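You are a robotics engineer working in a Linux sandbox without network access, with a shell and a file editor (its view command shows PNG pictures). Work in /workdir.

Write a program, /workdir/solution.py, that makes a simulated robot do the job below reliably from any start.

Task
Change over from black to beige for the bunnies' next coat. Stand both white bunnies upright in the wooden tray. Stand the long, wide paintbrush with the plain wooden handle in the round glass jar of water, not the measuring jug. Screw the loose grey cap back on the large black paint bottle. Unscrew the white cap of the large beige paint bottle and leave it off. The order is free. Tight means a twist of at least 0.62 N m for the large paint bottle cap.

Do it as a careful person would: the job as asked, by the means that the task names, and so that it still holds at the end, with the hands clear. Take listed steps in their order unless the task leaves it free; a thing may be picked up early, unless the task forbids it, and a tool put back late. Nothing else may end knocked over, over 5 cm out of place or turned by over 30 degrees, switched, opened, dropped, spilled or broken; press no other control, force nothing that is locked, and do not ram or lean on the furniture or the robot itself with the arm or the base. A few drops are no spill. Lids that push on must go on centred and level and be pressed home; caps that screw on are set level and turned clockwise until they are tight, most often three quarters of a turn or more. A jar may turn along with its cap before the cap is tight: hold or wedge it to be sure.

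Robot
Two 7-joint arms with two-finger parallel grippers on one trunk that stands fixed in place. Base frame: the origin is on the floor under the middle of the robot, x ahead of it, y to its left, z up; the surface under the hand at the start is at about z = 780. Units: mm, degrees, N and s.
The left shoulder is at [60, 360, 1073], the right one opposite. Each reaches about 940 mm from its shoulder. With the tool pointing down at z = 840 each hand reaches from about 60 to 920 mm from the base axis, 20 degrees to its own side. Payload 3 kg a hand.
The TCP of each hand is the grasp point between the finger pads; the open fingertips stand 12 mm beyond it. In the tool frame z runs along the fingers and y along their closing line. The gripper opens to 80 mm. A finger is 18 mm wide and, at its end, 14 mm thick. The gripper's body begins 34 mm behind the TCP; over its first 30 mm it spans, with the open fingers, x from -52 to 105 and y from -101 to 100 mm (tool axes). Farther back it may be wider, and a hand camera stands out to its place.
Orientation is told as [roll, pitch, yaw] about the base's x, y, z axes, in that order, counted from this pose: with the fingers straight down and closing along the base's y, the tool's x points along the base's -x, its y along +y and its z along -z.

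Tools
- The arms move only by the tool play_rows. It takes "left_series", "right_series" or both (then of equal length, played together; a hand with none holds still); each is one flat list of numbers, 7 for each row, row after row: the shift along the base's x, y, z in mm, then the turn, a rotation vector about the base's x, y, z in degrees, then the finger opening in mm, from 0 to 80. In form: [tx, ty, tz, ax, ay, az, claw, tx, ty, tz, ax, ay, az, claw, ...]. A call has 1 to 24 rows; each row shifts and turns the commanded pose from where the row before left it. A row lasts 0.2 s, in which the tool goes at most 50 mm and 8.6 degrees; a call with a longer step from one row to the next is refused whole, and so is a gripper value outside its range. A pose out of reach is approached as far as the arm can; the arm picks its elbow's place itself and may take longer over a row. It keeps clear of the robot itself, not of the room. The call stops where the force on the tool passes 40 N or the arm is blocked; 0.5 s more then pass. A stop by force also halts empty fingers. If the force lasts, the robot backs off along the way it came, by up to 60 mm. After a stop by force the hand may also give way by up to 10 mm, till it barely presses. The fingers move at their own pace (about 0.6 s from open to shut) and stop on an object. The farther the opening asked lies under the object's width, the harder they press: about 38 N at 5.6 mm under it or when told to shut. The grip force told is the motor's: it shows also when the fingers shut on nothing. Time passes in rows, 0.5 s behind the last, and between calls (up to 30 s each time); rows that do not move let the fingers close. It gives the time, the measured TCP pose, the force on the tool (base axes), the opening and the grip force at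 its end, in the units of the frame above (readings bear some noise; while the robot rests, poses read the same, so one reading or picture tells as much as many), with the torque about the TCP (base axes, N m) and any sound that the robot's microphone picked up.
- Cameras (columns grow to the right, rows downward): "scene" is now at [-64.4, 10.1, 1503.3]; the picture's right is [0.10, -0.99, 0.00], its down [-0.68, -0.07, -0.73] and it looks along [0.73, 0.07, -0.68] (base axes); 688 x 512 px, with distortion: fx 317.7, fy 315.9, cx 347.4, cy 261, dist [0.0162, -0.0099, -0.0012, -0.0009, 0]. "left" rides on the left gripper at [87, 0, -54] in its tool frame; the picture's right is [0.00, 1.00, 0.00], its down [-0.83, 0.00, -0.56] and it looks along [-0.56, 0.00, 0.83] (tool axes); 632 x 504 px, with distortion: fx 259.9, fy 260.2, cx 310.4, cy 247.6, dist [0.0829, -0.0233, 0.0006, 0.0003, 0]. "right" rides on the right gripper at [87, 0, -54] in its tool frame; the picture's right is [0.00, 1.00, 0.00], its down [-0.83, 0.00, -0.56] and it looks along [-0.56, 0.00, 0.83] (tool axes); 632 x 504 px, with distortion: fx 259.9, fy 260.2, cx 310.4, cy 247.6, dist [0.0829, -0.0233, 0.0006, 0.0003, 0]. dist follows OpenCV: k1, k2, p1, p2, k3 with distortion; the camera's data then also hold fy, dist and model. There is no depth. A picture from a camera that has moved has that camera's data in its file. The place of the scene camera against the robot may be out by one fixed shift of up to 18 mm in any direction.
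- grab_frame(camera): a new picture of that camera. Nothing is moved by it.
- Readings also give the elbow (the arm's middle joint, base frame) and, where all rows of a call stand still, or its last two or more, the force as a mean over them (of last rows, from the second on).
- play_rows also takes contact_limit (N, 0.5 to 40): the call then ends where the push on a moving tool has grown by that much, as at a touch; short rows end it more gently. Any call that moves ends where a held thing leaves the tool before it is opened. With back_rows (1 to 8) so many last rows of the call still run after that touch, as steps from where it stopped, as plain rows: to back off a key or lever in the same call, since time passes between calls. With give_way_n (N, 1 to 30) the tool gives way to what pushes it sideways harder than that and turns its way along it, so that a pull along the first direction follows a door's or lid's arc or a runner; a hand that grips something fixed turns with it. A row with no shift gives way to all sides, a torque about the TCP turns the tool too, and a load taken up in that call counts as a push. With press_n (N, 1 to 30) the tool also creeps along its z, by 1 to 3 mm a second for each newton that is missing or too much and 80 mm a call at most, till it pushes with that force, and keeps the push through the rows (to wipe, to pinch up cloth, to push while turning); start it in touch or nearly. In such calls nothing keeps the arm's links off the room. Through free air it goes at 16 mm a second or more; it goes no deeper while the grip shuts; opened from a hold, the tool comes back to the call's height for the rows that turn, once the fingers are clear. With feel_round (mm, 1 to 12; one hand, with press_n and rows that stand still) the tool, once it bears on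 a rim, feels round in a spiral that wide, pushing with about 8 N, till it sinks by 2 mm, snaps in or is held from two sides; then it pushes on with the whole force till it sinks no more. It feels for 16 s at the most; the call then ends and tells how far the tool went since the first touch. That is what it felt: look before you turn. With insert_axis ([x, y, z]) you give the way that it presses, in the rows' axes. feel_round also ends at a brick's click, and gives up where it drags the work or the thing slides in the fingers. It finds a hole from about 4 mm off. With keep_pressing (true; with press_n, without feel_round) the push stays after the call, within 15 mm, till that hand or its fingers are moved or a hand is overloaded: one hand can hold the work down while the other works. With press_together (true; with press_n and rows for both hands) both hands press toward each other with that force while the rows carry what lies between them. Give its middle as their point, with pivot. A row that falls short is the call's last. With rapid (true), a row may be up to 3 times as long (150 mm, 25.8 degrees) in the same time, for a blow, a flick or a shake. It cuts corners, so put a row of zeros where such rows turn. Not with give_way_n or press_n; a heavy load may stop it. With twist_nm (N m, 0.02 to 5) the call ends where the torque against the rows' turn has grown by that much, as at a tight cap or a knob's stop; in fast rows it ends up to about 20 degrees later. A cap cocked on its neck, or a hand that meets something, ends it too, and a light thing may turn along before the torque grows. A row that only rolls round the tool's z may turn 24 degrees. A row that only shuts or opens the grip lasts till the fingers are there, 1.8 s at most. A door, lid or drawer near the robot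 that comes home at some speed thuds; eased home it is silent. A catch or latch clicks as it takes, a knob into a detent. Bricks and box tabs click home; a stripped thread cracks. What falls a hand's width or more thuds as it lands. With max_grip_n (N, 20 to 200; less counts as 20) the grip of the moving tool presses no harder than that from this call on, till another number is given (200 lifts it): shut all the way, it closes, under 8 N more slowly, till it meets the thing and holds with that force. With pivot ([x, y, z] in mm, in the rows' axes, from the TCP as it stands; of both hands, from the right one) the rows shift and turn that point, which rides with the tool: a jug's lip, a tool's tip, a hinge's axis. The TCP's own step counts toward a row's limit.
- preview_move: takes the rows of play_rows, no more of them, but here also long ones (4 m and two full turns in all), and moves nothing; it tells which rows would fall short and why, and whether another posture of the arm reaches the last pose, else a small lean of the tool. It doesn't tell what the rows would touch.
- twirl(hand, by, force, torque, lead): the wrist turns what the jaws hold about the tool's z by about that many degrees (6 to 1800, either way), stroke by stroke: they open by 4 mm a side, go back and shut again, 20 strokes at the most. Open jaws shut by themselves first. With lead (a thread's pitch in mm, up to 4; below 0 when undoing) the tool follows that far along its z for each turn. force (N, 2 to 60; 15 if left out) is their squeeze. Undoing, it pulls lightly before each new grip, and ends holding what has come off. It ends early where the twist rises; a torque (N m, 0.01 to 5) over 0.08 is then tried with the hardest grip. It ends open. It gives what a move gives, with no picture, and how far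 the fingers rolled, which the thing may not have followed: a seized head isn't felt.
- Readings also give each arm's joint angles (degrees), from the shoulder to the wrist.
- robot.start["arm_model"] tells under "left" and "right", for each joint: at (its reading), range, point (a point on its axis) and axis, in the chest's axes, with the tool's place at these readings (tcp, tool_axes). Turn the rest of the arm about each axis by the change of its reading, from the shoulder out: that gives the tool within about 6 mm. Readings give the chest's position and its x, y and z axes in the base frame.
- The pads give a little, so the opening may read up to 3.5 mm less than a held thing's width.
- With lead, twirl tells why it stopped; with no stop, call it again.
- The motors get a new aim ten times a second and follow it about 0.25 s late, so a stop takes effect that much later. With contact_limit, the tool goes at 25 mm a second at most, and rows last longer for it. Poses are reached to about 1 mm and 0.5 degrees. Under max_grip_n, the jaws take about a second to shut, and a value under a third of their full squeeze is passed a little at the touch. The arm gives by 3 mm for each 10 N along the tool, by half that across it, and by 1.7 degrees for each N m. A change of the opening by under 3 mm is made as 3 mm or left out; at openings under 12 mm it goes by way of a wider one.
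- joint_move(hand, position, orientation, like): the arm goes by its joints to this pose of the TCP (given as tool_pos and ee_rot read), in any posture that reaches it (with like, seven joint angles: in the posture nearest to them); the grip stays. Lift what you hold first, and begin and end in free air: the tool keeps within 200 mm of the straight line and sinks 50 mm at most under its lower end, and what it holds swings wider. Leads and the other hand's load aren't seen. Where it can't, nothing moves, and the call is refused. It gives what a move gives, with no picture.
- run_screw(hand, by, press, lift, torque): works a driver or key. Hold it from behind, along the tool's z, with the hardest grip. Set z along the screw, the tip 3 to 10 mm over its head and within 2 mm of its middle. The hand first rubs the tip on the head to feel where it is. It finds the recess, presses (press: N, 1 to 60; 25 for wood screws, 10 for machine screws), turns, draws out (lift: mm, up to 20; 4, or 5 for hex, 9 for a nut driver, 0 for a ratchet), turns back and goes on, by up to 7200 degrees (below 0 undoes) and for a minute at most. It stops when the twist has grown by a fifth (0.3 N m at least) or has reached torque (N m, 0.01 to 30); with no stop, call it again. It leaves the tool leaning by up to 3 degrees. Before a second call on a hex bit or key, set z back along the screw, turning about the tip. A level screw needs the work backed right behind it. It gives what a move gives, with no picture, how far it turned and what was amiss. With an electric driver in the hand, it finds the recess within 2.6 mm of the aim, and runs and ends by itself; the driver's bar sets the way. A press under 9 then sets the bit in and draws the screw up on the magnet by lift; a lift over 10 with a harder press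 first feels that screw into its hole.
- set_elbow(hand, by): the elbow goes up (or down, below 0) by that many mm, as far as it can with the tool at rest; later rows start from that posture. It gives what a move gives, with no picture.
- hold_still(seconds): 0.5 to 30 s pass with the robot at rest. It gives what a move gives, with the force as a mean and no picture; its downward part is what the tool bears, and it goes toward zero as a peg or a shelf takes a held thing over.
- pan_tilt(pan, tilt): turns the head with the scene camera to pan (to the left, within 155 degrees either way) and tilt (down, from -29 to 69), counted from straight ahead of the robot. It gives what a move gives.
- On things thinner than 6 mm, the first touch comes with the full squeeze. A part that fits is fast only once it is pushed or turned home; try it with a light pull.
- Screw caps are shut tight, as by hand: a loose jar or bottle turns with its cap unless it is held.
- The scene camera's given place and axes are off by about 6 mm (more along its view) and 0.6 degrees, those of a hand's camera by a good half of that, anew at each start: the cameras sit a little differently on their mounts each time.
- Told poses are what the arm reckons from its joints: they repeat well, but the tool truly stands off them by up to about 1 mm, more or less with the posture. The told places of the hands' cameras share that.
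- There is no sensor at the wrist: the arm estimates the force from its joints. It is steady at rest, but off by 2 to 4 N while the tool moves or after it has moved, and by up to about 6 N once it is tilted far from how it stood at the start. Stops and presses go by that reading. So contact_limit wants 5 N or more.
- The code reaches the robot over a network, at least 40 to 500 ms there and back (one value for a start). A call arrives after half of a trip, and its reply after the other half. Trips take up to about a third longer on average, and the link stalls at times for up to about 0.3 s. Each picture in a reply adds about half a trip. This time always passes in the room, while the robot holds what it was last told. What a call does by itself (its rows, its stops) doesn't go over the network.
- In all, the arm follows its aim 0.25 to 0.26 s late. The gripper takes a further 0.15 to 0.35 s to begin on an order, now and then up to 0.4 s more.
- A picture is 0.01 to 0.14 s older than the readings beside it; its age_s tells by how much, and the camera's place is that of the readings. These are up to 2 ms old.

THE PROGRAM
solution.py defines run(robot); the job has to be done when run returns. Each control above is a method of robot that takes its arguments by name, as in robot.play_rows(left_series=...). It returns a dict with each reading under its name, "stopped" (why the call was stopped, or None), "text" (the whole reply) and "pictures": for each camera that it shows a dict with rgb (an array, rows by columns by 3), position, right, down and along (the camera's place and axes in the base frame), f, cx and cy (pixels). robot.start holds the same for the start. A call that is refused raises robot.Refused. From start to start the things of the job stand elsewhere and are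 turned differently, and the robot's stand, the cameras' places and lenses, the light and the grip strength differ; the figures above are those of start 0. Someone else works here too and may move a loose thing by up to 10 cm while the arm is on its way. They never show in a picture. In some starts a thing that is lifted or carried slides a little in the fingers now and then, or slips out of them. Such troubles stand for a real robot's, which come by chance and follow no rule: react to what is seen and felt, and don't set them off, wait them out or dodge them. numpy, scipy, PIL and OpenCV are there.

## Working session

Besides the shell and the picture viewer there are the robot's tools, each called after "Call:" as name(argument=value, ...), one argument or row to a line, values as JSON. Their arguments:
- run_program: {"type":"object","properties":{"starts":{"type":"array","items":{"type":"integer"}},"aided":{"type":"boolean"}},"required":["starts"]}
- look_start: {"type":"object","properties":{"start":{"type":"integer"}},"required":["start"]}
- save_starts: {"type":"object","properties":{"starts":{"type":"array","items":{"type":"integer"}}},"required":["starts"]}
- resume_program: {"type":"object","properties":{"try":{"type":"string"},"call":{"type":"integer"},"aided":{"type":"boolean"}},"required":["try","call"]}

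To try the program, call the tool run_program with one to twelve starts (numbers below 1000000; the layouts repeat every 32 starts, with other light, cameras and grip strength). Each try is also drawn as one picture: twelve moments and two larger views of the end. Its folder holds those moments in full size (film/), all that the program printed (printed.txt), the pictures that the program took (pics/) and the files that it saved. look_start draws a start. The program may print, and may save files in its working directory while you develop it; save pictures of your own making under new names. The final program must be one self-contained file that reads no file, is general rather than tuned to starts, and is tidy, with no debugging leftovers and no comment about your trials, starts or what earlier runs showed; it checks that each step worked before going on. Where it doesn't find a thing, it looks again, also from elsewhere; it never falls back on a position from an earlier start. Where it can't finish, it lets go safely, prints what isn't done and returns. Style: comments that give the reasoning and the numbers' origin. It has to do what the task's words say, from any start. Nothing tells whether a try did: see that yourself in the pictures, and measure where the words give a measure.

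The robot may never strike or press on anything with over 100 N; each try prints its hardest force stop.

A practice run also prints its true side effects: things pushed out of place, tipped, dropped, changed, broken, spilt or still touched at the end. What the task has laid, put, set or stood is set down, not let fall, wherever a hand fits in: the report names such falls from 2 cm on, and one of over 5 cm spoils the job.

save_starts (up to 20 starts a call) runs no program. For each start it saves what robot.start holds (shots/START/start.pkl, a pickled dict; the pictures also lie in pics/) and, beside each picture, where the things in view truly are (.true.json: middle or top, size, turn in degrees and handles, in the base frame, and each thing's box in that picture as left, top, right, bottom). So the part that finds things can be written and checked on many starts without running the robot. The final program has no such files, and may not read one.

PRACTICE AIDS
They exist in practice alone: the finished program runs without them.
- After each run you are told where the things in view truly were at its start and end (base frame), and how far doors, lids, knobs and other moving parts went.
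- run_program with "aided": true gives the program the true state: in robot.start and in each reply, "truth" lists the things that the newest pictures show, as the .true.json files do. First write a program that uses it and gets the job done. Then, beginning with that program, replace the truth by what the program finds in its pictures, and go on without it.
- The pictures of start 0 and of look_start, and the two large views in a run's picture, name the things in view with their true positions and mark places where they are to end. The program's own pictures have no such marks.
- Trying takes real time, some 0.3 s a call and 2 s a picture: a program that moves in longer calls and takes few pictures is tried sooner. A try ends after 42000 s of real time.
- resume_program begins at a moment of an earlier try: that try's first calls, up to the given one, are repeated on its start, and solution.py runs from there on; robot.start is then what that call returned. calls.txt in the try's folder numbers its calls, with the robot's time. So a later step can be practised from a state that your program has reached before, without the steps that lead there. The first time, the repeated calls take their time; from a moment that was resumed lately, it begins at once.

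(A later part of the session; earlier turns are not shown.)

```bash
cd /workdir && wc -l src/*.py dev/*.py && cat mk.sh && cat src/p0.py src/p1.py
```

```text
    92 src/p0.py
   152 src/p1.py
   376 src/p2.py
   179 src/p3.py
   182 src/p4.py
   424 src/p5.py
    51 dev/base.py
    18 dev/bunviews.py
    29 dev/calib.py
    18 dev/cam.py
    10 dev/clut.py
    43 dev/colours.py
     7 dev/data.py
    18 dev/e1.py
    32 dev/e2.py
    25 dev/e3.py
    58 dev/e4.py
    33 dev/e5.py
     6 dev/e6.py
    23 dev/evalp.py
    44 dev/fitbun.py
    36 dev/fitbun2.py
    37 dev/fitbun3.py
    40 dev/kin.py
    21 dev/layouts.py
    54 dev/lib.py
    54 dev/motion0.py
    17 dev/pads.py
    17 dev/pads2.py
    35 dev/pads3.py
    44 dev/plan.py
    18 dev/rests.py
    16 dev/t.py
    61 dev/tail.py
  2270 total
#!/bin/sh
cd /workdir; if [ "$1" = final ]; then cat src/p[0-9].py > solution.py; else cat src/p[0-9].py dev/tail.py > solution.py; fi; python -m py_compile solution.py && wc -l solution.py
"""Change the paint over from black to beige.

Both bunnies go into the tray, the grey cap is screwed onto the black bottle, the
white cap comes off the beige bottle and the wide brush is stood in the water jar.

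Things are found with the hand cameras by matching simple models of their colours
and outlines. Every grasp is chosen from a family of grasps by how much room it
leaves round the hand and how far the joints stay from their limits. A step that
goes wrong raises Trouble; the hands then let go, the bench is surveyed again and
the step is begun anew.

Units are mm, degrees and N. A pose is a 4 x 4 matrix in the base frame.
"""
from functools import cached_property
from itertools import product

import cv2
import numpy as np
from scipy import ndimage
from scipy.optimize import minimize
from scipy.spatial.transform import Rotation

TABLE = 780.0                       # height of the bench top
OPEN = 80.0                         # widest opening of the fingers
DOWN = np.diag([-1.0, 1.0, -1.0])   # tool axes with the fingers straight down
UP = np.array([0.0, 0.0, 1.0])


class Trouble(Exception):
    """A step did not go as planned."""


# ------------------------------------------------------------------ geometry

def turn(x=0.0, y=0.0, z=0.0):
    """Rotation matrix of a rotation vector in degrees."""
    return Rotation.from_rotvec([x, y, z], degrees=True).as_matrix()


def turn_between(a, b):
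    """Rotation vector in degrees that takes the axes of pose a to those of b."""
    return Rotation.from_matrix(b[:3, :3] @ a[:3, :3].T).as_rotvec(degrees=True)


def pose(place=(0, 0, 0), axes=np.eye(3)):
    matrix = np.eye(4)
    matrix[:3, :3], matrix[:3, 3] = axes, place
    return matrix


def raised(start, by):
    return pose(by * UP) @ start


def upright_tool(xy, z, yaw):
    return pose([xy[0], xy[1], z], turn(z=yaw) @ DOWN)


def apply(matrix, points):
    return np.asarray(points) @ matrix[:3, :3].T + matrix[:3, 3]


def unit(vectors):
    vectors = np.asarray(vectors, float)
    return vectors / np.maximum(np.linalg.norm(vectors, axis=-1, keepdims=True), 1e-9)


def heading(degrees):
    """Level unit vector(s) with that azimuth."""
    angle = np.radians(degrees)
    return np.stack([np.cos(angle), np.sin(angle), 0 * angle], -1)


def azimuth(vector):
    return np.degrees(np.arctan2(vector[1], vector[0]))


def apart(a, b):
    """Level distance between two poses."""
    return np.linalg.norm(a[:2, 3] - b[:2, 3])


def lean_of(axis):
    """Rotation vector of the shortest turn that takes the vertical to this axis."""
    return unit(np.cross(UP, axis)) * np.degrees(np.arccos(np.clip(axis[2], -1, 1)))


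def grid(*axes):
    """All combinations of the given coordinates, one point a row."""
    return np.stack(np.meshgrid(*axes, indexing="ij"), -1).reshape(-1, len(axes))


# ------------------------------------------------------------------- pictures

# A hand camera's nominal pose in the tool frame (columns: right, down, along).
MOUNT = pose([87, 0, -54], np.array([[0, -0.827, -0.562], [1, 0, 0], [0, -0.562, 0.827]]))

# Sharp edges of the dark pad at +y with the fingers open, in the tool frame, as
# measured in hand pictures. Each runs with the dark side to its right.
PAD_EDGES = [((9, 40.5, 9.3), (9, 48, 9.3)), ((9, 49, 8), (9, 49, -4.5)),
             ((6, 48.4, -5), (-8, 48.4, -5)), ((-9, 47.5, -4.8), (-9, 41.5, -4.8)),
             ((-9, 40.6, -3.5), (-9, 40.3, -0.5)), ((-8, 39.9, 9.8), (-4, 39.8, 10.2))]


# Tints (see View.tints) of the materials, and how far light and shade move them.
TINTS = {
    "plaster": ((-0.20, 0.015, -0.050), (0.30, 0.022, 0.022)),
    "grey": ((-0.22, -0.070, 0.050), (0.25, 0.028, 0.024)),
    "white": ((-0.10, 0.000, -0.010), (0.25, 0.030, 0.030)),
    "shade": ((-0.50, 0.000, -0.010), (0.20, 0.030, 0.030)),
    "water": ((-0.30, -0.050, 0.003), (0.25, 0.022, 0.022)),
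    "pine": ((-0.15, 0.070, -0.170), (0.30, 0.040, 0.060)),
    "bamboo": ((-0.35, 0.145, -0.290), (0.30, 0.050, 0.080)),
    "beige": ((-0.60, 0.160, -0.270), (0.35, 0.080, 0.140)),
    "teal": ((-1.10, -0.650, -0.080), (0.50, 0.300, 0.120)),
    "black": ((-2.90, 0.000, 0.000), (0.80, 0.400, 0.400)),
}


def sample(image, pixels):
    """Bilinear look-up of an image at an array (rows, columns, 2) of pixel places."""
    return np.concatenate([cv2.remap(image, pixels[i:i + 30000], None, cv2.INTER_LINEAR)
                           for i in range(0, len(pixels), 30000)])      # remap's size limit


class View:
    """A hand camera's picture, freed of lens distortion, and the pose it was taken from."""

    def __init__(self, picture, tool, opening, mount=MOUNT, load=()):
        self.lens = np.array([[picture["f"], 0, picture["cx"]],
                              [0, picture.get("fy", picture["f"]), picture["cy"]], [0, 0, 1]])
        self.size = picture["rgb"].shape[1::-1]
        maps = cv2.initUndistortRectifyMap(self.lens, np.array(picture.get("dist", [0.0] * 5)),
                                           None, self.lens, self.size, cv2.CV_32FC1)
        self.rgb = cv2.remap(np.ascontiguousarray(picture["rgb"]), *maps, cv2.INTER_CUBIC)
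        self.inside = cv2.remap(np.ones(self.size[::-1], np.uint8), *maps, cv2.INTER_NEAREST)
        self.tool, self.opening, self.mount, self.load = tool, opening, mount, load
        self.likeness = {}

    @property
    def eye(self):
        return apply(self.tool, self.mount[:3, 3])

    def pixels(self, points, shifts=np.zeros((1, 3))):
        """Pixel places (shift, point, 2) of points of the base frame, moved by each shift."""
        matrix = self.lens @ (self.tool @ self.mount)[:3, :3].T
        rays = (((points - self.eye) @ matrix.T).astype(np.float32)
                + (shifts @ matrix.T).astype(np.float32)[:, None])
        return np.clip(rays[..., :2] / np.maximum(rays[..., 2:], 1e-3), -9999, 9999)

    @cached_property
    def clear(self):
        """1 where the picture shows the room, 0 where it shows the hand or its load."""
        mask, gap = self.inside.copy(), self.opening / 2
        parts = [grid([-19, 19], [-60, 60], [-33, -50]), grid([12, 19], [-104, 104], [-33, -36])]
        for side in (1, -1):
            tip = grid([-9, 9], side * np.array([gap, gap + 14]), [-6, 10])
            root = grid([-11, 11], side * np.array([gap + 4, gap + 27]), [-34])
            parts += [tip, np.vstack([tip[::2], root])]
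        for corners in [*parts, *self.load]:
            outline = cv2.convexHull(self.pixels(apply(self.tool, corners))[0].astype(np.int32))
            cv2.fillConvexPoly(mask, outline, 0)
        return cv2.erode(mask, np.ones((9, 9), np.uint8)).astype(np.float32)

    @cached_property
    def tints(self):
        """Log brightness, redness and blueness, all nought for the bare bench."""
        logs = np.log(cv2.GaussianBlur(self.rgb + np.float32(8), (0, 0), 1.0))
        red, green, blue = logs.transpose(2, 0, 1)
        tints = np.dstack([logs.mean(2), red - green, blue - green])
        # The bench is the bulk of what is light and nearly grey, whatever the colour cast.
        shown = tints[::4, ::4][self.clear[::4, ::4] > 0]
        pale = shown[np.abs(shown[:, 1] - shown[:, 2]) < 0.3]
        pale = pale if len(pale) else shown
        return tints - np.median(pale[pale[:, 0] >= np.percentile(pale[:, 0], 40)], 0)

    def like(self, material):
        """How much each pixel looks like the material (0 to 1), and self.clear."""
        if material not in self.likeness:
            middle, spread = np.float32(TINTS[material])
            match = np.exp(-0.5 * (((self.tints - middle) / spread) ** 2).sum(2))
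            self.likeness[material] = np.dstack([match * self.clear, self.clear])
        return self.likeness[material]

    @cached_property
    def bare(self):
        """1 in the wide, smooth, bench-coloured parts of the picture."""
        light, red, blue = cv2.GaussianBlur(self.tints, (0, 0), 1.2).transpose(2, 0, 1)
        slope = np.hypot(cv2.Sobel(light, -1, 1, 0), cv2.Sobel(light, -1, 0, 1)) / 8
        plain = (light > -0.7) & (np.hypot(red, blue) < 0.035) & (slope < 0.018) & (self.clear > 0)
        _, labels, stats, _ = cv2.connectedComponentsWithStats(np.uint8(plain), connectivity=4)
        return np.uint8(plain & (stats[labels, cv2.CC_STAT_AREA] > 15000))

    @cached_property
    def edges(self):
        """Edge strength times (cos, sin) of twice the edge normal's angle, and self.clear.

        Twice the angle makes light-to-dark and dark-to-light alike. Strength is
        taken against the surroundings, so that the faint rim of a white thing
        counts nearly as much as print on a label.
        """
        image = cv2.GaussianBlur(np.log(self.rgb + np.float32(40)), (0, 0), 0.9)
        dx, dy = (cv2.Sobel(image, -1, *order) for order in ((1, 0), (0, 1)))
        cos, sin = (dx * dx - dy * dy).sum(2), (2 * dx * dy).sum(2)
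        strength = np.sqrt(np.hypot(cos, sin)) + 1e-6
        grain = np.median(strength[self.clear > 0])
        weight = self.clear / strength / (cv2.GaussianBlur(strength, (0, 0), 3) + 2.5 * grain)
        return np.dstack([cos * weight, sin * weight, self.clear])


def calibrate_mount(views):
    """Find where a hand camera really sits from where it shows the open finger pads."""
    steps = np.linspace(0, 1, 6)[:, None]
    points = np.vstack([np.array(a) + steps * np.subtract(b, a) for a, b in PAD_EDGES])
    ahead = points + np.repeat([unit(np.subtract(b, a)) for a, b in PAD_EDGES], len(steps), 0)
    both = np.vstack([points, points * [1, -1, 1], ahead, ahead * [1, -1, 1]])
    count = 2 * len(points)
    # The median over several pictures blurs the background away and keeps the pads.
    grey = np.median([view.rgb.mean(2) for view in views], 0).astype(np.float32)
    lens = views[0].lens

    def mount_of(change):
        return pose(MOUNT[:3, 3] + change[:3], turn(*change[3:]) @ MOUNT[:3, :3])

    def cost(change, image):
        rays = apply(np.linalg.inv(mount_of(change)), both) @ lens.T
        at = rays[:, :2] / rays[:, 2:]
        normal = unit(at[count:] - at[:count])[:, ::-1] * [1, -1]
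        normal[count // 2:] *= -1
        light, dark = ndimage.map_coordinates(
            image, np.moveaxis([at[:count] + normal, at[:count] - normal], 2, 0)[::-1], order=1)
        # The mounts scatter by some 2.5 mm and 0.35 degrees.
        prior = np.sum((change / np.repeat([2.5, 0.35], 3)) ** 2)
        return -np.mean(np.tanh((light - dark) / 60)) + 0.0005 * prior

    steps = np.arange(-8, 8.1, 1.6)
    coarse = cv2.GaussianBlur(grey, (0, 0), 2.5)
    change = min((np.r_[shift, 0, 0, 0] for shift in grid(steps, steps, steps)),
                 key=lambda c: cost(c, coarse))
    for image in (coarse, cv2.GaussianBlur(grey, (0, 0), 1.0)):
        change = minimize(cost, change, (image,), "BFGS", options={"eps": 0.01}).x
    return mount_of(change)
```

```bash
cd /workdir && cat src/p2.py
```

```text
# --------------------------------------------------------------------- shapes
# Sizes were measured in rectified close views. A shape's origin is under its middle.

def ring(radius, z, count=12):
    return radius * heading(np.arange(count) * 360 / count) + z * UP


def strokes(corners, pitch=4.0):
    """Points along a polyline, and the step from each to the next."""
    points, steps = [], []
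    for a, b in zip(np.array(corners, float), np.array(corners[1:], float)):
        count = int(np.ceil(np.linalg.norm(b - a) / pitch))
        points.append(a + (np.arange(count)[:, None] + 0.5) / count * (b - a))
        steps.append(np.tile((b - a) / count, (count, 1)))
    return np.vstack(points), np.vstack(steps)


class Shape:
    """What a kind of thing looks like and how much room it takes.

    probes: (material, points, bulge, weight). The material shows (or, with a weight
        below nought, does not show) that far from the points towards the camera.
    balls: rows of x, y, z, radius that together fill the thing's top side.
    """
    rests = [np.eye(4)]     # the ways it can lie on the bench
    yaws = [0]              # the turns about the vertical that look different
    pitch = 5               # grid pitch of the search by colour
    turned_probes = False   # whether the search by colour has to try the yaws too

    def __init__(self, probes, balls, least):
        self.probes, self.balls, self.least = probes, np.array(balls, float), least

    def outline(self, eye):
        """Points on the edges that show from the eye, and a step along the edge at each."""
        raise NotImplementedError


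class Round(Shape):
    """A thing with a vertical axis: whole rings, rings whose near half shows, and a wall."""

    def __init__(self, whole, near, wall, probes, least):
        self.whole, self.near, self.wall = whole, near, wall
        radius, _, top = wall
        super().__init__(probes, [(0, 0, max(top, *(z for _, z in whole)) - radius, radius)], least)

    def outline(self, eye):
        lines = []
        for radius, z in self.whole:
            lines.append(strokes(radius * heading(np.linspace(0, 360, 37)) + z * UP, 99))
        radius, foot, top = self.wall
        reach = np.linalg.norm(eye[:2])
        if reach > radius + 5:
            half = np.degrees(np.arccos(radius / reach))
            rim = heading(azimuth(eye) + np.linspace(-half, half, 15))
            lines += [strokes(r * rim + z * UP, 99) for r, z in self.near]
            lines += [strokes([radius * u + foot * UP, radius * u + top * UP]) for u in rim[[0, -1]]]
        return [np.vstack(part) for part in zip(*lines)]


class Tray(Shape):
    FLOOR = 5
    yaws, pitch, turned_probes = np.arange(0, 180, 6), 10, True

    def __init__(self):
        self.rim = self.frame(149, 74, 21, 6)
        super().__init__(
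            [("bamboo", grid([-125, -60, 0, 60, 125], [-50, 0, 50], [10]), 0, 1),
             ("bamboo", self.frame(170, 95, 10, 50)[0], 0, -1)],
            [(*point, 6) for point in self.frame(145, 70, 16, 5)[0]]
            + [(x, 0, self.FLOOR - 70, 70) for x in range(-80, 81, 20)], least=(0.35, 0.5))

    @staticmethod
    def frame(x, y, z, pitch):
        return strokes([(x, y, z), (-x, y, z), (-x, -y, z), (x, -y, z), (x, y, z)], pitch)

    def outline(self, eye):
        return self.rim


class Brush(Shape):
    """x runs towards the bristles: pale handle to 70, ferrule to 107, pale bristles."""
    TIP, AXIS = 130, 5.5
    yaws, pitch, turned_probes = np.arange(0, 360, 3), 4, True

    def __init__(self, placing=np.eye(4)):
        line, steps = strokes([(-128, 0, 3), (self.TIP, 0, 7)], 5)
        self.radii = np.interp(line[:, 0], [-128, -60, 20, 100, 130], [2.5, 4.8, 6.5, 6.5, 7])
        self.line, self.steps, self.placing = apply(placing, line), steps @ placing[:3, :3].T, placing
        probes = [("pine", grid([-110, -90, -45, -25, -5, 15, 55], [0], [self.AXIS]), 0.75),
                  ("pine", grid([114, 123], [0], [self.AXIS]), 0.25),
                  ("pine", grid([-145, 82, 97, 145], [0], [self.AXIS]), -0.8),
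                  ("white", grid([-70, 0, 70], [-20, 20], [0]), 0.4),
                  ("pine", grid([-70, 0, 70], [-20, 20], [0]), -0.7)]
        super().__init__([(material, apply(placing, at), 0, weight) for material, at, weight in probes],
                         np.c_[self.line, self.radii], least=(0.6, 0.45))

    @classmethod
    def standing(cls, tip, slope):
        """Its pose with the tip at a place and the handle rising at that slope."""
        return pose(tip, turn(y=slope)) @ pose([-cls.TIP, 0, -cls.AXIS])

    def outline(self, eye):
        aside = unit(np.cross(self.steps, eye - self.line)) * self.radii[:, None]
        lines = [(self.line + aside, self.steps), (self.line - aside, self.steps)]
        lines += [strokes(apply(self.placing, [(x, -7, 8), (x, 7, 8)]), 3) for x in (71, 107, self.TIP)]
        return [np.vstack(part) for part in zip(*lines)]


class Bunny(Shape):
    """A bunny as ellipsoids; x runs from its nose to its tail."""
    PARTS = np.array([  # middle, half axes, rotation vector
        [5.8, 0, 11.2, 20.4, 17.3, 17.2, 0, -10, 0],        # body
        [-12.7, 0, 31.3, 14.9, 13.6, 11.6, 0, -20, 0],      # head
        [-1.1, -3.5, 47.3, 6.4, 3.7, 12.7, -3, 1, 4],       # upright ear
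        [3.2, 4.1, 41.8, 6, 3.9, 10, -10, 31, -15],         # bent ear
        [7.6, 0.3, 45.2, 5.9, 8.9, 3.8, -11, 28, 26],
        [-9.4, 12.2, 4.9, 10.1, 4.8, 5.6, 0, -8, -5],       # feet
        [-9.4, -12.2, 4.9, 10.1, 4.8, 5.6, 0, -8, 5],
        [24.4, 0, 14.8, 4.9, 5.6, 4.8, 0, 0, 0]])           # tail
    # The directions that point down where that model lies stably: on its base, on
    # either side and on its face.
    DOWNS = [(0, 0, -1), (0.1, 0.97, 0.21), (0.1, -0.96, 0.26), (-0.95, 0, -0.31)]
    yaws = np.arange(0, 360, 15)

    def __init__(self):
        self.middles = self.PARTS[:, :3]
        self.forms = np.array([turn(*part[6:]) * part[3:6] for part in self.PARTS])
        self.inverses = np.linalg.inv(self.forms)
        self.rests = [np.eye(4)]
        for down in unit(self.DOWNS[1:]):
            axes = turn(*lean_of(-down)).T
            depth = np.max(self.middles @ down + np.linalg.norm(down @ self.forms, axis=1))
            self.rests.append(pose([*-(axes @ [0, 0, 25])[:2], depth], axes))
        super().__init__(
            [("plaster", ring(7, 20, 5), 0, 1), ("plaster", ring(52, 10), 0, -1)],
            np.c_[self.middles, self.PARTS[:, 3:6].max(1)], least=(0.15, 0.3))

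    def outline(self, eye):
        # In the space where an ellipsoid is the unit ball its outline is a great circle.
        sight = unit(np.einsum("kij,kj->ki", self.inverses, eye - self.middles))
        a = unit(np.cross(sight, [0.3, 0.5, 0.1]))
        b = np.cross(sight, a)
        part = np.repeat(np.arange(len(a)), np.round(self.PARTS[:, 3:6].sum(1) * 0.7).astype(int))
        pitch = 2 * np.pi / np.bincount(part)[part, None]
        angle = np.cumsum(pitch, 0)
        cos, sin, forms = np.cos(angle), np.sin(angle), self.forms[part]
        points = self.middles[part] + np.einsum("nij,nj->ni", forms, cos * a[part] + sin * b[part])
        steps = pitch * np.einsum("nij,nj->ni", forms, cos * b[part] - sin * a[part])
        local = np.einsum("kij,nkj->nki", self.inverses, points[:, None] - self.middles)
        nearest = local + np.maximum(0, -(local * sight).sum(2))[..., None] * sight
        shows = (np.linalg.norm(nearest, axis=2).min(1) > 0.999) & (points[:, 2] > 0)
        return points[shows], steps[shows]


def cap_shape(material):
    around = ("shade", ring(27, 0), 0, 1) if material == "white" else (material, ring(42, 24), 0, -0.7)
    return Round(whole=[(24.5, 22)], near=[(26.5, 0)], wall=(26, 2, 21), least=(0.4, 0.55),
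                 probes=[(material, ring(13, 24, 8), 0, 1), around])


def bottle_shape(paint, cap=None):
    """A large bottle: the paint's colour on the label, a teal band above it, a mouth or a cap."""
    other = "beige" if paint == "black" else "black"
    label = grid([0], [0], [40, 60, 80])
    probes = [(paint, label, 25, 0.4), (other, label, 25, -0.4), (paint, ring(50, 50), 0, -0.5),
              ("teal", grid([0], [0], [104, 114]), 25, 0.4),
              (cap or paint, ring(9, 150 if cap else 143, 6), 0, 0.4)]
    return Round(whole=[(24, 150)] if cap else [(17.5, 143)], near=[(25.5, 99), (25.5, 119)],
                 wall=(25.5, 10, 147 if cap else 122), probes=probes, least=(0.35, 0.6))


BUNNY, TRAY, BRUSH = Bunny(), Tray(), Brush()
WET_BRUSH = Brush(Brush.standing([33, 0, 8], 56))       # as it rests in the jar
GREY_CAP, WHITE_CAP = cap_shape("grey"), cap_shape("white")
BLACK_OPEN, BLACK_CAPPED = bottle_shape("black"), bottle_shape("black", "grey")
BEIGE_OPEN, BEIGE_CAPPED = bottle_shape("beige"), bottle_shape("beige", "white")
# The jar shows both sides of its lip, the water's edge and its foot.
JAR = Round(whole=[(38, 96), (34, 93), (37.5, 44)], near=[(40.5, 4)], wall=(40.5, 10, 80),
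            probes=[("water", ring(18, 44, 8), 0, 1), ("water", ring(60, 44), 0, -0.7)],
            least=(0.25, 0.55))


# ------------------------------------------------------------- finding things

def colour_scores(probes, views, place, shifts):
    """How well the colours fit a shape at the place, moved by each of the shifts."""
    score = np.zeros(len(shifts))
    for material, points, bulge, weight in probes:
        sums = np.zeros((len(shifts), 2))
        for view in views:
            towards = unit((view.eye - place[:3, 3] - shifts) * [1, 1, 0]) * bulge
            pixels = view.pixels(apply(place, points), shifts + towards)
            sums += sample(view.like(material), pixels).mean(1)
        score += weight * sums[:, 0] / np.maximum(sums[:, 1], 0.6)
    return score


def edge_scores(shape, views, place, shifts):
    """Mean strength of the edges that run along a shape's outline, for each shift."""
    total, seen, most = np.zeros(len(shifts)), np.zeros(len(shifts)), 1e-9
    for view in views:
        points, steps = shape.outline(apply(np.linalg.inv(place), view.eye))
        at, ahead = view.pixels(apply(place, np.vstack([points, points + steps / 4]))).reshape(2, -1, 2)
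        shows = sample(view.clear, at[None])[0]
        if shows.mean() < 0.3:
            continue
        dx, dy = (ahead - at).T
        length = np.hypot(dx, dy) + 1e-6
        field = sample(view.edges, view.pixels(apply(place, points), shifts))
        total -= field[..., 0] @ ((dx * dx - dy * dy) / length) + field[..., 1] @ (2 * dx * dy / length)
        seen += field[..., 2] @ length
        most = max(most, 0.7 * length[shows > 0].mean() * len(length))
    return total / np.maximum(seen, most)


class Sighting:
    """A shape at a place: its spot on the bench, its yaw and the way that it lies."""

    def __init__(self, shape, spot, yaw=0.0, rest=0, colour=0.0, edges=0.0):
        self.shape, self.spot, self.yaw, self.rest = shape, np.array(spot, float), yaw, rest
        self.colour, self.edges = colour, edges

    @property
    def footing(self):
        return pose(self.spot, turn(z=self.yaw))

    @property
    def pose(self):
        return self.footing @ self.shape.rests[self.rest]

    @property
    def balls(self):
        return np.c_[apply(self.pose, self.shape.balls[:, :3]), self.shape.balls[:, 3]]

    @property
    def score(self):
        return self.colour + self.edges

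    @property
    def sure(self):
        return self.colour > self.shape.least[0] and self.edges > self.shape.least[1]

    def gap(self, other):
        return np.linalg.norm((self.spot - other.spot)[:2])


def best_near(guess, views, reach, pitch, yaws, rests):
    """The best match on a grid round a guess, over the given yaws and ways to lie."""
    steps = np.arange(-reach, reach + pitch / 2, pitch)
    shifts, shape, best, colours = grid(steps, steps, [0]), guess.shape, None, None
    for yaw, rest in product(yaws, rests):
        trial = Sighting(shape, guess.spot, yaw, rest)
        if colours is None or shape.turned_probes:
            colours = colour_scores(shape.probes, views, trial.footing, shifts)
        edges = edge_scores(shape, views, trial.pose, shifts)
        # Colour tells roughly where the thing is; the edges tell exactly.
        merit = edges + colours * (1 if shape.turned_probes else 0.3)
        i = merit.argmax()
        if best is None or merit[i] > best[0]:
            best = merit[i], Sighting(shape, guess.spot + shifts[i], yaw, rest, colours[i], edges[i])
    return best[1]


def polish(guess, views, reach=4.0):
    """Close in on the best match near a guess, to a quarter of a millimetre."""
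    yaws = guess.shape.yaws
    swing = (yaws[1] - yaws[0]) / 3 if len(yaws) > 1 else 0
    for reach, pitch in ((reach, 1), (1.5, 0.5), (0.5, 0.25)):
        turns = sorted({guess.yaw + swing * pitch * k for k in range(-2, 3)})
        guess = best_near(guess, views, reach, pitch, turns, [guess.rest])
    return guess


def search(shape, views, spots, floor, count=8):
    """Sightings of a shape, best first. Colour picks a few of the spots; edges judge them."""
    spots = np.c_[spots, floor(spots)]
    if shape.turned_probes:
        material, points = shape.probes[0][:2]
        middle = [(material, points.mean(0, keepdims=True) * UP, 0, 1)]
        spots = spots[colour_scores(middle, views, pose(), spots) > 0.25]
    if not len(spots):
        return []
    yaws = shape.yaws if shape.turned_probes else [0]
    scores = np.array([colour_scores(shape.probes, views, pose(axes=turn(z=yaw)), spots)
                       for yaw in yaws])
    found = []
    for _ in range(count):
        k, i = np.unravel_index(scores.argmax(), scores.shape)
        if scores[k, i] < 0.6 * shape.least[0]:
            break
        scores[:, np.linalg.norm(spots - spots[i], axis=1) < 30] = 0
        turns = yaws[k] + (yaws[1] - yaws[0]) * np.linspace(-2, 2, 13) if len(yaws) > 1 else shape.yaws
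        guess = Sighting(shape, spots[i])
        guesses = [best_near(guess, views, 14, 2, turns, [rest]) for rest in range(len(shape.rests))]
        best = max((polish(guess, views) for guess in guesses), key=lambda s: s.score)
        scores[:, np.linalg.norm(spots - best.spot, axis=1) < 30] = 0
        if all(best.gap(other) > 30 or best.score > other.score for other in found):
            found = [other for other in found if best.gap(other) > 30] + [best]
    return sorted(found, key=lambda s: -s.score)


# ------------------------------------------------------------------ the bench

CELL, CORNER, CELLS = 3.0, np.array([100.0, -900.0]), (300, 630)    # the map's grid
CLUTTER_HEIGHT = 38     # that of the paint cups, which stand nearest to the work


def cell_of(points):
    """Map indices of points, as a pair of arrays."""
    index = np.round((np.asarray(points)[..., :2] - CORNER) / CELL).astype(int)
    return tuple(np.moveaxis(np.clip(index, 0, np.subtract(CELLS, 1)), -1, 0))


def disc(radius):
    return cv2.getStructuringElement(cv2.MORPH_ELLIPSE, (2 * round(radius / CELL) + 1,) * 2)


def height_map(things):
    """Heights above the bench of things that are given as balls."""
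    heights = np.zeros(CELLS, np.float32)
    balls = [ball for thing in things for ball in thing.balls]
    for x, y, z, radius in sorted(balls, key=lambda ball: ball[2] + ball[3]):
        row, column = np.round(([x, y] - CORNER) / CELL * 16).astype(int).tolist()
        cv2.circle(heights, (column, row), round(radius / CELL * 16), z + radius - TABLE, -1, shift=4)
    return heights


class Bench:
    """Where the bench top is and where it is bare, from views that look down on it."""

    def __init__(self, views):
        points = np.c_[CORNER + CELL * grid(*map(range, CELLS)), np.full(np.prod(CELLS), TABLE)]
        # One view of bare bench settles it: in the others something tall may be in the way.
        self.bare = np.max([sample(view.bare, view.pixels(points).reshape(*CELLS, 2))
                            for view in views], 0)
        closed = cv2.morphologyEx(cv2.erode(self.bare, disc(6)), cv2.MORPH_DILATE, disc(6))
        _, labels, stats, _ = cv2.connectedComponentsWithStats(closed)
        largest = np.uint8(labels == 1 + stats[1:, cv2.CC_STAT_AREA].argmax())
        top = cv2.fillConvexPoly(0 * largest, cv2.convexHull(cv2.findNonZero(largest)), 1)
        self.inset = cv2.distanceTransform(top, cv2.DIST_L2, 5) * CELL      # from the edge
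        self.clutter = np.zeros(CELLS, np.float32)

    def spots(self, pitch, around=None, reach=125):
        """Grid points on the bench, all of them or those near a place."""
        if around is None:
            spots = CORNER + grid(*(np.arange(0, CELL * n, pitch) for n in CELLS))
        else:
            steps = np.arange(-reach, reach + 1, pitch)
            spots = around[:2] + grid(steps, steps)
        return spots[self.inset[cell_of(spots)] > 12]

    def note_clutter(self, known):
        """Take what is neither bare, a known thing, nor a mere line for other things' places."""
        explained = cv2.dilate(np.uint8(height_map(known) > 0), disc(24))
        rest = np.uint8((self.bare == 0) & (self.inset > 0) & (explained == 0))
        self.clutter = np.float32(CLUTTER_HEIGHT) * cv2.dilate(cv2.erode(rest, disc(15)), disc(12))




class Room:
    """Tells how far a hand stays from what stands on the bench."""
    GAPS = (3, 6, 9, 12, 18, 24)

    def __init__(self, heights):
        grown = [cv2.dilate(heights, disc(gap)) for gap in self.GAPS]
        # Fingertips have to go almost down to the bench or to the tray's floor.
        self.tops = [TABLE + high + np.where(high > Tray.FLOOR + 1, gap, 1)
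                     for gap, high in zip(self.GAPS, grown)]

    def gaps(self, tools, points):
        """The widest of GAPS, or nought, that points of the tool frame keep at each tool pose."""
        places = points @ tools[:, :3, :3].transpose(0, 2, 1) + tools[:, None, :3, 3]
        cells = cell_of(places)
        return np.max([gap * (places[..., 2] >= top[cells]).all(1)
                       for gap, top in zip(self.GAPS, self.tops)], 0)
```

```bash
cd /workdir && cat src/p3.py
```

```text
# ----------------------------------------------------------------------- arms

def block(*spans):
    """Points that fill a box, at most 14 mm apart."""
    return grid(*(np.linspace(a, b, int(np.ceil(abs(b - a) / 14)) + 1) for a, b in spans))


def hand_points(opening):
    """Points that fill a hand, in its tool frame. Sizes are from pictures of the other hand."""
    parts = [block((-18, 18), (-104, 104), (-34, -62)),         # palm
             block((-25, 25), (-104, 104), (-76, -145))[::3],
             block((-44, 44), (-44, 44), (-107, -250))[::4],    # wrist
             block((-52, -30), (-15, 15), (-44, -80)),          # box on the back
             block((30, 97), (-12, 12), (-46, -80)),            # camera and its bracket
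             block((108, 108), (-12, 12), (-63, -80))]
    for z, thickness in ((12, 14), (0, 15), (-12, 19), (-24, 24)):
        finger = block((-9, 9), (opening / 2, opening / 2 + thickness), (z, z))
        parts += [finger, finger * [1, -1, 1]]
    return np.vstack(parts)


class Chain:
    """An arm's kinematics, for many postures at once."""

    def __init__(self, model, chest):
        self.at, (self.low, self.high) = np.array(model["at"]), np.transpose(model["range"])
        self.points, self.axes = np.add(model["point"], chest), unit(model["axis"])
        self.tcp, self.tool_axes = np.add(model["tcp"], chest), np.transpose(model["tool_axes"])

    def forward(self, angles):
        """The TCP, the tool's axes, and each joint's place and axis."""
        turned, shift, points, axes = np.eye(3)[None], np.zeros((len(angles), 3)), [], []
        for point, axis, change in zip(self.points, self.axes, (angles - self.at).T):
            points.append(turned @ point + shift)
            turned = turned @ Rotation.from_rotvec(np.outer(change, axis), degrees=True).as_matrix()
            axes.append(turned @ axis)
            shift = points[-1] - turned @ point
        return turned @ self.tcp + shift, turned @ self.tool_axes, np.stack(points, 1), np.stack(axes, 1)

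    def links(self, angles):
        """Points along the middle of the forearm and the wrist, for each posture."""
        tcp, _, joints, _ = self.forward(angles)
        return np.concatenate([np.linspace(joints[:, 3], joints[:, 5], 8, axis=1),
                               np.linspace(joints[:, 6], (joints[:, 6] + tcp) / 2, 2, axis=1)], 1)

    def solve(self, tools, angles):
        """Postures for the tool poses, and the degrees left to the nearest joint limit."""
        middle, half = (self.high + self.low) / 2, (self.high - self.low) / 2
        for left in range(30, 0, -1):
            tcp, tool_axes, points, axes = self.forward(angles)
            twist = Rotation.from_matrix(tools[:, :3, :3] @ tool_axes.transpose(0, 2, 1))
            error = np.c_[(tools[:, :3, 3] - tcp) / 300, twist.as_rotvec()]     # 300 mm to a radian
            effects = np.concatenate([np.cross(axes, tcp[:, None] - points) / 300, axes], 2)
            jacobian = effects.transpose(0, 2, 1)
            # The spare joint is used to ease away from the limits, but not in the last steps.
            ease = -0.3 * ((angles - middle) / half)[..., None] ** 5 * (left > 6)
            step = (effects @ np.linalg.solve(jacobian @ effects + 1e-3 * np.eye(6),
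                                              error[..., None] - jacobian @ ease) + ease)[..., 0]
            step /= np.maximum(1, np.abs(step).max(1, keepdims=True) / 0.4)
            angles = np.clip(angles + np.degrees(step), self.low, self.high)
        reached = np.linalg.norm(error, axis=1) < 0.01
        return angles, (half - np.abs(angles - middle)).min(1) * reached


class Load:
    """A thing in the fingers: its pose in the tool frame, and the tool pose it was taken at."""

    def __init__(self, thing, tool, width, opening):
        self.shape, self.origin, self.width, self.opening = thing.shape, tool, width, opening
        self.pose = np.linalg.inv(tool) @ thing.pose

    @property
    def hulls(self):
        """A cloud of points round each of its balls, in the tool frame."""
        ways = unit(grid(*[[-1, 0, 1]] * 3))
        return [apply(self.pose, ball[:3] + ball[3] * ways) for ball in self.shape.balls]


class Arm:
    """One arm. Every move is reckoned from the measured pose, so errors do not add up."""

    def __init__(self, robot, name):
        self.robot, self.name, self.readings = robot, name, robot.start
        self.side = 1 if name == "left" else -1
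        self.chain = Chain(robot.start["arm_model"][name], robot.start["chest position"])
        self.shoulder = self.chain.points[0]
        self.parking = upright_tool([400, 500 * self.side], 1060, 0)
        self.mount, self.claw, self.load = MOUNT, OPEN, None
        self.failed = []        # tool poses that it did not get to

    def read(self, key):
        return np.array(self.readings[f"{self.name}_{key}"], float)

    @property
    def pose(self):
        axes = Rotation.from_euler("xyz", self.read("ee_rot"), degrees=True).as_matrix()
        return pose(self.read("tool_pos"), axes @ DOWN)

    @property
    def points(self):
        """The hand and its load, in the tool frame."""
        return np.vstack([hand_points(self.read("opening")), *(self.load.hulls if self.load else [])])

    @property
    def balls(self):
        """The hand and the forearm as an obstacle to the other arm."""
        hand, links = apply(self.pose, self.points), self.chain.links(self.read("joint angles")[None])[0]
        return [(*point, 8) for point in hand] + [(*point, 60) for point in links[:-1]]

    def coordinates(self, tool):
        """Place, lean and yaw of a pose; the yaw is unwrapped to what the last joint allows."""
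        lean = lean_of(-tool[:3, 2])
        yaw = azimuth(turn(*lean).T @ -tool[:3, 0])
        middle = azimuth(tool[:3, 3] - self.shoulder) - 45 * self.side      # of its travel
        return np.r_[tool[:3, 3], lean, middle + (yaw - middle + 180) % 360 - 180]

    def postures(self, tools):
        """Postures with the elbow up and their joint travel left, which is nought if out of reach."""
        seeds = []
        for tool in tools:
            way = azimuth(tool[:3, 3] - self.shoulder)
            seeds.append([-self.side * way, 20, 0, 110, 0, 80,
                          self.side * (self.coordinates(tool)[6] - way)])
        return self.chain.solve(tools, np.array(seeds))

    def path(self, start, goal, step):
        """Poses from start to goal, at most step mm and 7 degrees apart (a row allows 8.6)."""
        a, b = self.coordinates(start), self.coordinates(goal)
        count = max(1, np.linalg.norm((b - a)[:3]) / step, np.linalg.norm((b - a)[3:]) / 7)
        return np.array([pose(at[:3], turn(*at[3:6]) @ turn(z=at[6]) @ DOWN)
                         for at in np.linspace(a, b, int(np.ceil(count)) + 1)])

    def play(self, rows, **limits):
        """Play rows of shift and turn; returns why they were stopped, or None."""
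        for first in range(0, len(rows), 24):
            series = [float(value) for row in rows[first:first + 24] for value in (*row, self.claw)]
            self.readings = self.robot.play_rows(**{f"{self.name}_series": series}, **limits)
            if self.readings["stopped"]:
                break
        if self.load and self.read("opening") < 0.5 * self.load.width:
            self.load = None
            raise Trouble(f"the load slipped out of the {self.name} hand")
        return self.readings["stopped"]

    def feel(self, goal, step, **limits):
        """Move towards a pose; returns why the move was stopped, or None."""
        path = self.path(self.pose, goal, step)
        rows = [[*(b - a)[:3, 3], *turn_between(a, b)] for a, b in zip(path, path[1:])]
        return self.play(rows + [[0] * 6] * 2, **limits)       # two still rows to settle

    def move(self, goal, step=40, **limits):
        """Move to a pose through what ought to be free air."""
        stopped = self.feel(goal, step, **limits)
        off = np.linalg.norm((self.pose - goal)[:3, 3]), np.linalg.norm(turn_between(self.pose, goal))
        if stopped or off[0] > 6 or off[1] > 4:
            self.failed.append(goal)
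            raise Trouble(f"the {self.name} hand did not get to its goal: {stopped or 'it fell short'}")

    def grip(self, opening):
        """Open or shut the fingers; returns the opening that they get to."""
        self.claw, self.load = opening, None
        self.play([[0] * 6] * 4)
        return float(self.read("opening"))

    def twist(self, degrees, rows, **limits):
        """Turn about the vertical; returns how far it went and why it was stopped, or None."""
        before = self.pose
        stopped = self.play([[0, 0, 0, 0, 0, degrees / rows]] * rows, **limits)
        return turn_between(before, self.pose)[2], stopped

    def backed(self, by):
        return self.pose @ pose([0, 0, -by])

    def snap(self):
        picture = self.robot.grab_frame(camera=self.name)["pictures"][self.name]
        return View(picture, self.pose, float(self.read("opening")), self.mount,
                    self.load.hulls if self.load else ())
```

```bash
cd /workdir && cat src/p4.py
```

```text
# ------------------------------------------------------------------- planning

HOVER = 55          # a hand comes in and leaves along its fingers for this far
STROKE = 72         # degrees of one turn of the wrist: 24 slow rows
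CAP_GRIP = 924      # TCP height for turning a cap, which spans 907 to 931 when it is on
BACK = pose([0, 0, -HOVER])


class Grasp:
    """A tool pose in a thing's own frame.

    The fingers come in at the given opening and should then shut to about the width.
    The cost is in the points that merits() gives.
    """

    def __init__(self, tool, opening, width, cost):
        self.pose, self.opening, self.width, self.cost = tool, opening, width, cost


def bunny_grasps(bunny):
    """Upright: across the head, with the palm just over the ears, or else from nose to tail.

    Lying: round the body, along the axis that it has to be turned about.
    """
    grasps = []
    for facing in (DOWN, turn(z=180) @ DOWN):
        if bunny.rest:
            rest = BUNNY.rests[bunny.rest]
            axis = np.abs(rest[2, :2]).argmin()
            middle, yaw = apply(rest, [2, 0, 21]), azimuth(rest[:, axis]) + 90
            for lean in range(-60, 61, 5):
                tool = pose([*middle[:2], max(middle[2], 18)], turn(z=yaw) @ turn(y=lean) @ facing)
                grasps.append(Grasp(np.linalg.inv(rest) @ tool, OPEN, (54, 34)[axis], 0))
            continue
        for twist, lean, roll in product((-24, -12, 0, 12, 24), range(-30, 31, 15), (-15, 0, 15)):
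            tool = pose([-12, 0, 29], turn(z=twist) @ turn(y=lean) @ turn(x=roll) @ facing)
            grasps.append(Grasp(tool, 56, 26, abs(twist) / 6 + abs(lean) / 6 + abs(roll) / 3))
        for lean in range(-30, 31, 15):
            tool = pose([1, 0, 28], turn(z=90) @ turn(y=lean) @ facing)
            grasps.append(Grasp(tool, OPEN, 54, 18 + abs(lean) / 6))
    return grasps


def cap_grasps(_):
    """Round the wall, with the fingertips 4 mm above the lower rim."""
    return [Grasp(pose([0, 0, 16 + abs(lean) / 15], turn(z=yaw) @ turn(y=lean) @ DOWN), 72, 51, abs(lean) / 2)
            for yaw, lean in product(range(0, 360, 12), range(-30, 31, 15))]


def brush_grasps(_):
    """On the handle, best 165 mm from the tip and so well out of the jar, the camera to its end."""
    return [Grasp(pose([Brush.TIP - reach, 0, 13.5 + abs(lean) / 10], turn(y=lean) @ DOWN), 36, 9,
                  abs(reach - 165) / 6 + abs(lean) / 3)
            for reach, lean in product(range(65, 246, 10), range(-30, 31, 15))]


def holding_pose(bottle, way):
    """A hand round a bottle's waist, coming from that azimuth with its camera underneath.

    At this height and 20 degrees of dip the camera clears the bench and the palm
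    clears the other hand's fingers by about 10 mm each. The TCP stays 5 mm short
    of the axis to keep the palm off the bottle.
    """
    return pose(bottle.spot + 5 * heading(way) + 93 * UP, turn(z=way) @ turn(y=70) @ DOWN)


def tray_places(tray, others):
    """Upright poses on the tray's floor, best off its middle so that two bunnies fit."""
    places = []
    for along, across in product((-90, -60, -30, 30, 60, 90), (-16, 0, 16)):
        spot = apply(tray.pose, [along, across, Tray.FLOOR])
        if all(np.linalg.norm((spot - other.spot)[:2]) > 75 for other in others):
            cost = abs(abs(along) - 60) / 10 + abs(across) / 4
            places += [(pose(spot, turn(z=yaw)), cost) for yaw in range(0, 360, 30)]
    return places


def jar_places(jar):
    """Poses of the brush in the jar, its tip at the foot of the wall.

    It comes to rest on the far lip 34 degrees from the vertical; a little steeper
    keeps it off the lip until it is let go.
    """
    return [(pose(jar.spot, turn(z=way)) @ Brush.standing([26, 0, 8], slope), (66 - slope) / 2)
            for way, slope in product(range(0, 360, 10), (60, 66))]


def spare_places(thing, bench, room):
    """Poses for a thing on bare bench, the nearer to where it is now the better.

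    A lying bunny has to turn by more than the hand can lean without touching the
    bench, so it may be set down up to 20 degrees short of upright: it rocks onto
    its base from 35. Failing that it is moved as it lies.
    """
    spots = np.insert(bench.spots(25), 2, TABLE, axis=1)
    bare = (bench.inset > 60) & (cv2.erode(bench.bare, disc(36)) > 0)
    spots = spots[bare[cell_of(spots)] & (room.gaps(np.array([pose(at) for at in spots]), ring(40, 2)) > 12)]
    ways = [(thing.shape.rests[thing.rest], 30 if thing.rest else 0)]
    if thing.rest:
        hinge = unit(np.cross(thing.pose[2, :3], UP))
        ways += [(pose(17 * np.sin(np.radians(tilt)) * UP, turn(*tilt * hinge)), tilt / 2)
                 for tilt in (5, 10, 15, 20)]
    away = np.linalg.norm(spots - thing.spot, axis=1)
    places = [(pose(spots[i], turn(z=yaw)) @ way, cost + away[i] / 20)
              for i in np.argsort(away)[:60:3] for yaw in range(0, 360, 30) for way, cost in ways]
    clear = room.gaps(np.array([place for place, _ in places]), thing.shape.balls[:, :3] * [1, 1, 0] + 9 * UP)
    return [entry for entry, gap in zip(places, clear) if gap > 12 or thing.shape is not BRUSH]


def merits(arm, tools, opening, room):
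    """Points for each tool pose: for room round the hand on its way in, and for joint travel left.

    A pose that touches something or is nearly out of reach gets minus infinity;
    one with all the room that counts gets nought.
    """
    hand = hand_points(opening)
    gaps, merit = room.gaps(tools, np.vstack([hand, apply(BACK, hand)])), np.full(len(tools), -np.inf)
    free = np.flatnonzero(gaps)
    if len(free):
        margins = arm.postures(tools[free])[1]
        points = 96 / Room.GAPS[-1] - 96 / gaps[free] + np.minimum(margins - 25, 0) / 2
        merit[free] = np.where(margins > 8, points, -np.inf)
    for failed in arm.failed:
        merit -= 15 * (np.linalg.norm((tools - failed)[:, :3] * [150, 150, 1, 1], axis=(1, 2)) < 70)
    return merit - np.maximum(0, -arm.side * tools[:, 1, 3]) / 15      # each arm to its own side


def best_place(arm, places, held, opening, room):
    """The best of places (poses and costs) for a thing held so: its merit and the tool pose."""
    tools = np.array([place for place, _ in places]) @ np.linalg.inv(held)
    merit = merits(arm, tools, opening, room) - [cost for _, cost in places]
    return merit.max(), tools[merit.argmax()]


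def best_grasp(arms, thing, grasps, places, room):
    """The merit, arm and grasp that do best at both ends of a transfer."""
    ranked, best, good = [], (-np.inf, None, None), 0
    for arm, opening in product(arms, {grasp.opening for grasp in grasps}):
        alike = [grasp for grasp in grasps if grasp.opening == opening]
        found = merits(arm, thing.pose @ np.array([grasp.pose for grasp in alike]), opening, room)
        ranked += [(merit - grasp.cost, arm, grasp) for merit, grasp in zip(found, alike)]
    for merit, arm, grasp in sorted(ranked, key=lambda entry: -entry[0])[:80]:
        if not places or merit <= best[0] + 2 or good == 12:
            break
        placing = best_place(arm, places, np.linalg.inv(grasp.pose), grasp.opening, room)[0]
        good += placing > -15
        if merit + placing > best[0]:
            best = merit + placing, arm, grasp
    return best


def best_hold(arms, bottle, cap, room):
    """The arm that holds a bottle, the arm that turns its cap, and the holder's azimuth.

    If the cap lies on the bench, the turner has to fetch it past the holder.
    """
    best, choice = -np.inf, None
    for holder, turner in (arms, arms[::-1]):
        ways = holder.side * np.arange(15, 181, 7.5)
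        holding = np.array([holding_pose(bottle, way) for way in ways])
        turning = [np.array([upright_tool(bottle.spot, CAP_GRIP, way + end) for way in ways])
                   for end in (-STROKE / 2, STROKE / 2)]
        merit = np.min([merits(holder, tools, OPEN, room) for tools in (holding, raised(holding @ BACK, 150))]
                       + [merits(turner, tools, OPEN, room) for tools in turning], 0)
        merit -= np.abs(np.abs(ways) - 85) / 8      # straight from the side is the easiest way in
        links = holder.chain.links(holder.postures(holding)[0])
        if cap:
            turning.append(upright_tool(cap.spot, 800, azimuth(cap.spot - turner.shoulder))[None])
            near = [np.linalg.norm((apply(tool, hand_points(OPEN)) - cap.spot)[:, :2], axis=1).min()
                    for tool in holding]
            merit -= np.maximum(0, np.subtract(150, near)) / 3
        for tools in turning:
            others = turner.chain.links(turner.postures(tools)[0])
            between = np.linalg.norm(links[:, :, None] - others[:, None], axis=3).min((1, 2))
            merit -= np.maximum(0, 170 - between) / 2       # links are some 120 mm thick
        if merit.max() > best:
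            best, choice = merit.max(), (holder, turner, ways[merit.argmax()])
    if choice is None:
        raise Trouble("there is no room to hold the bottle")
    return choice
```

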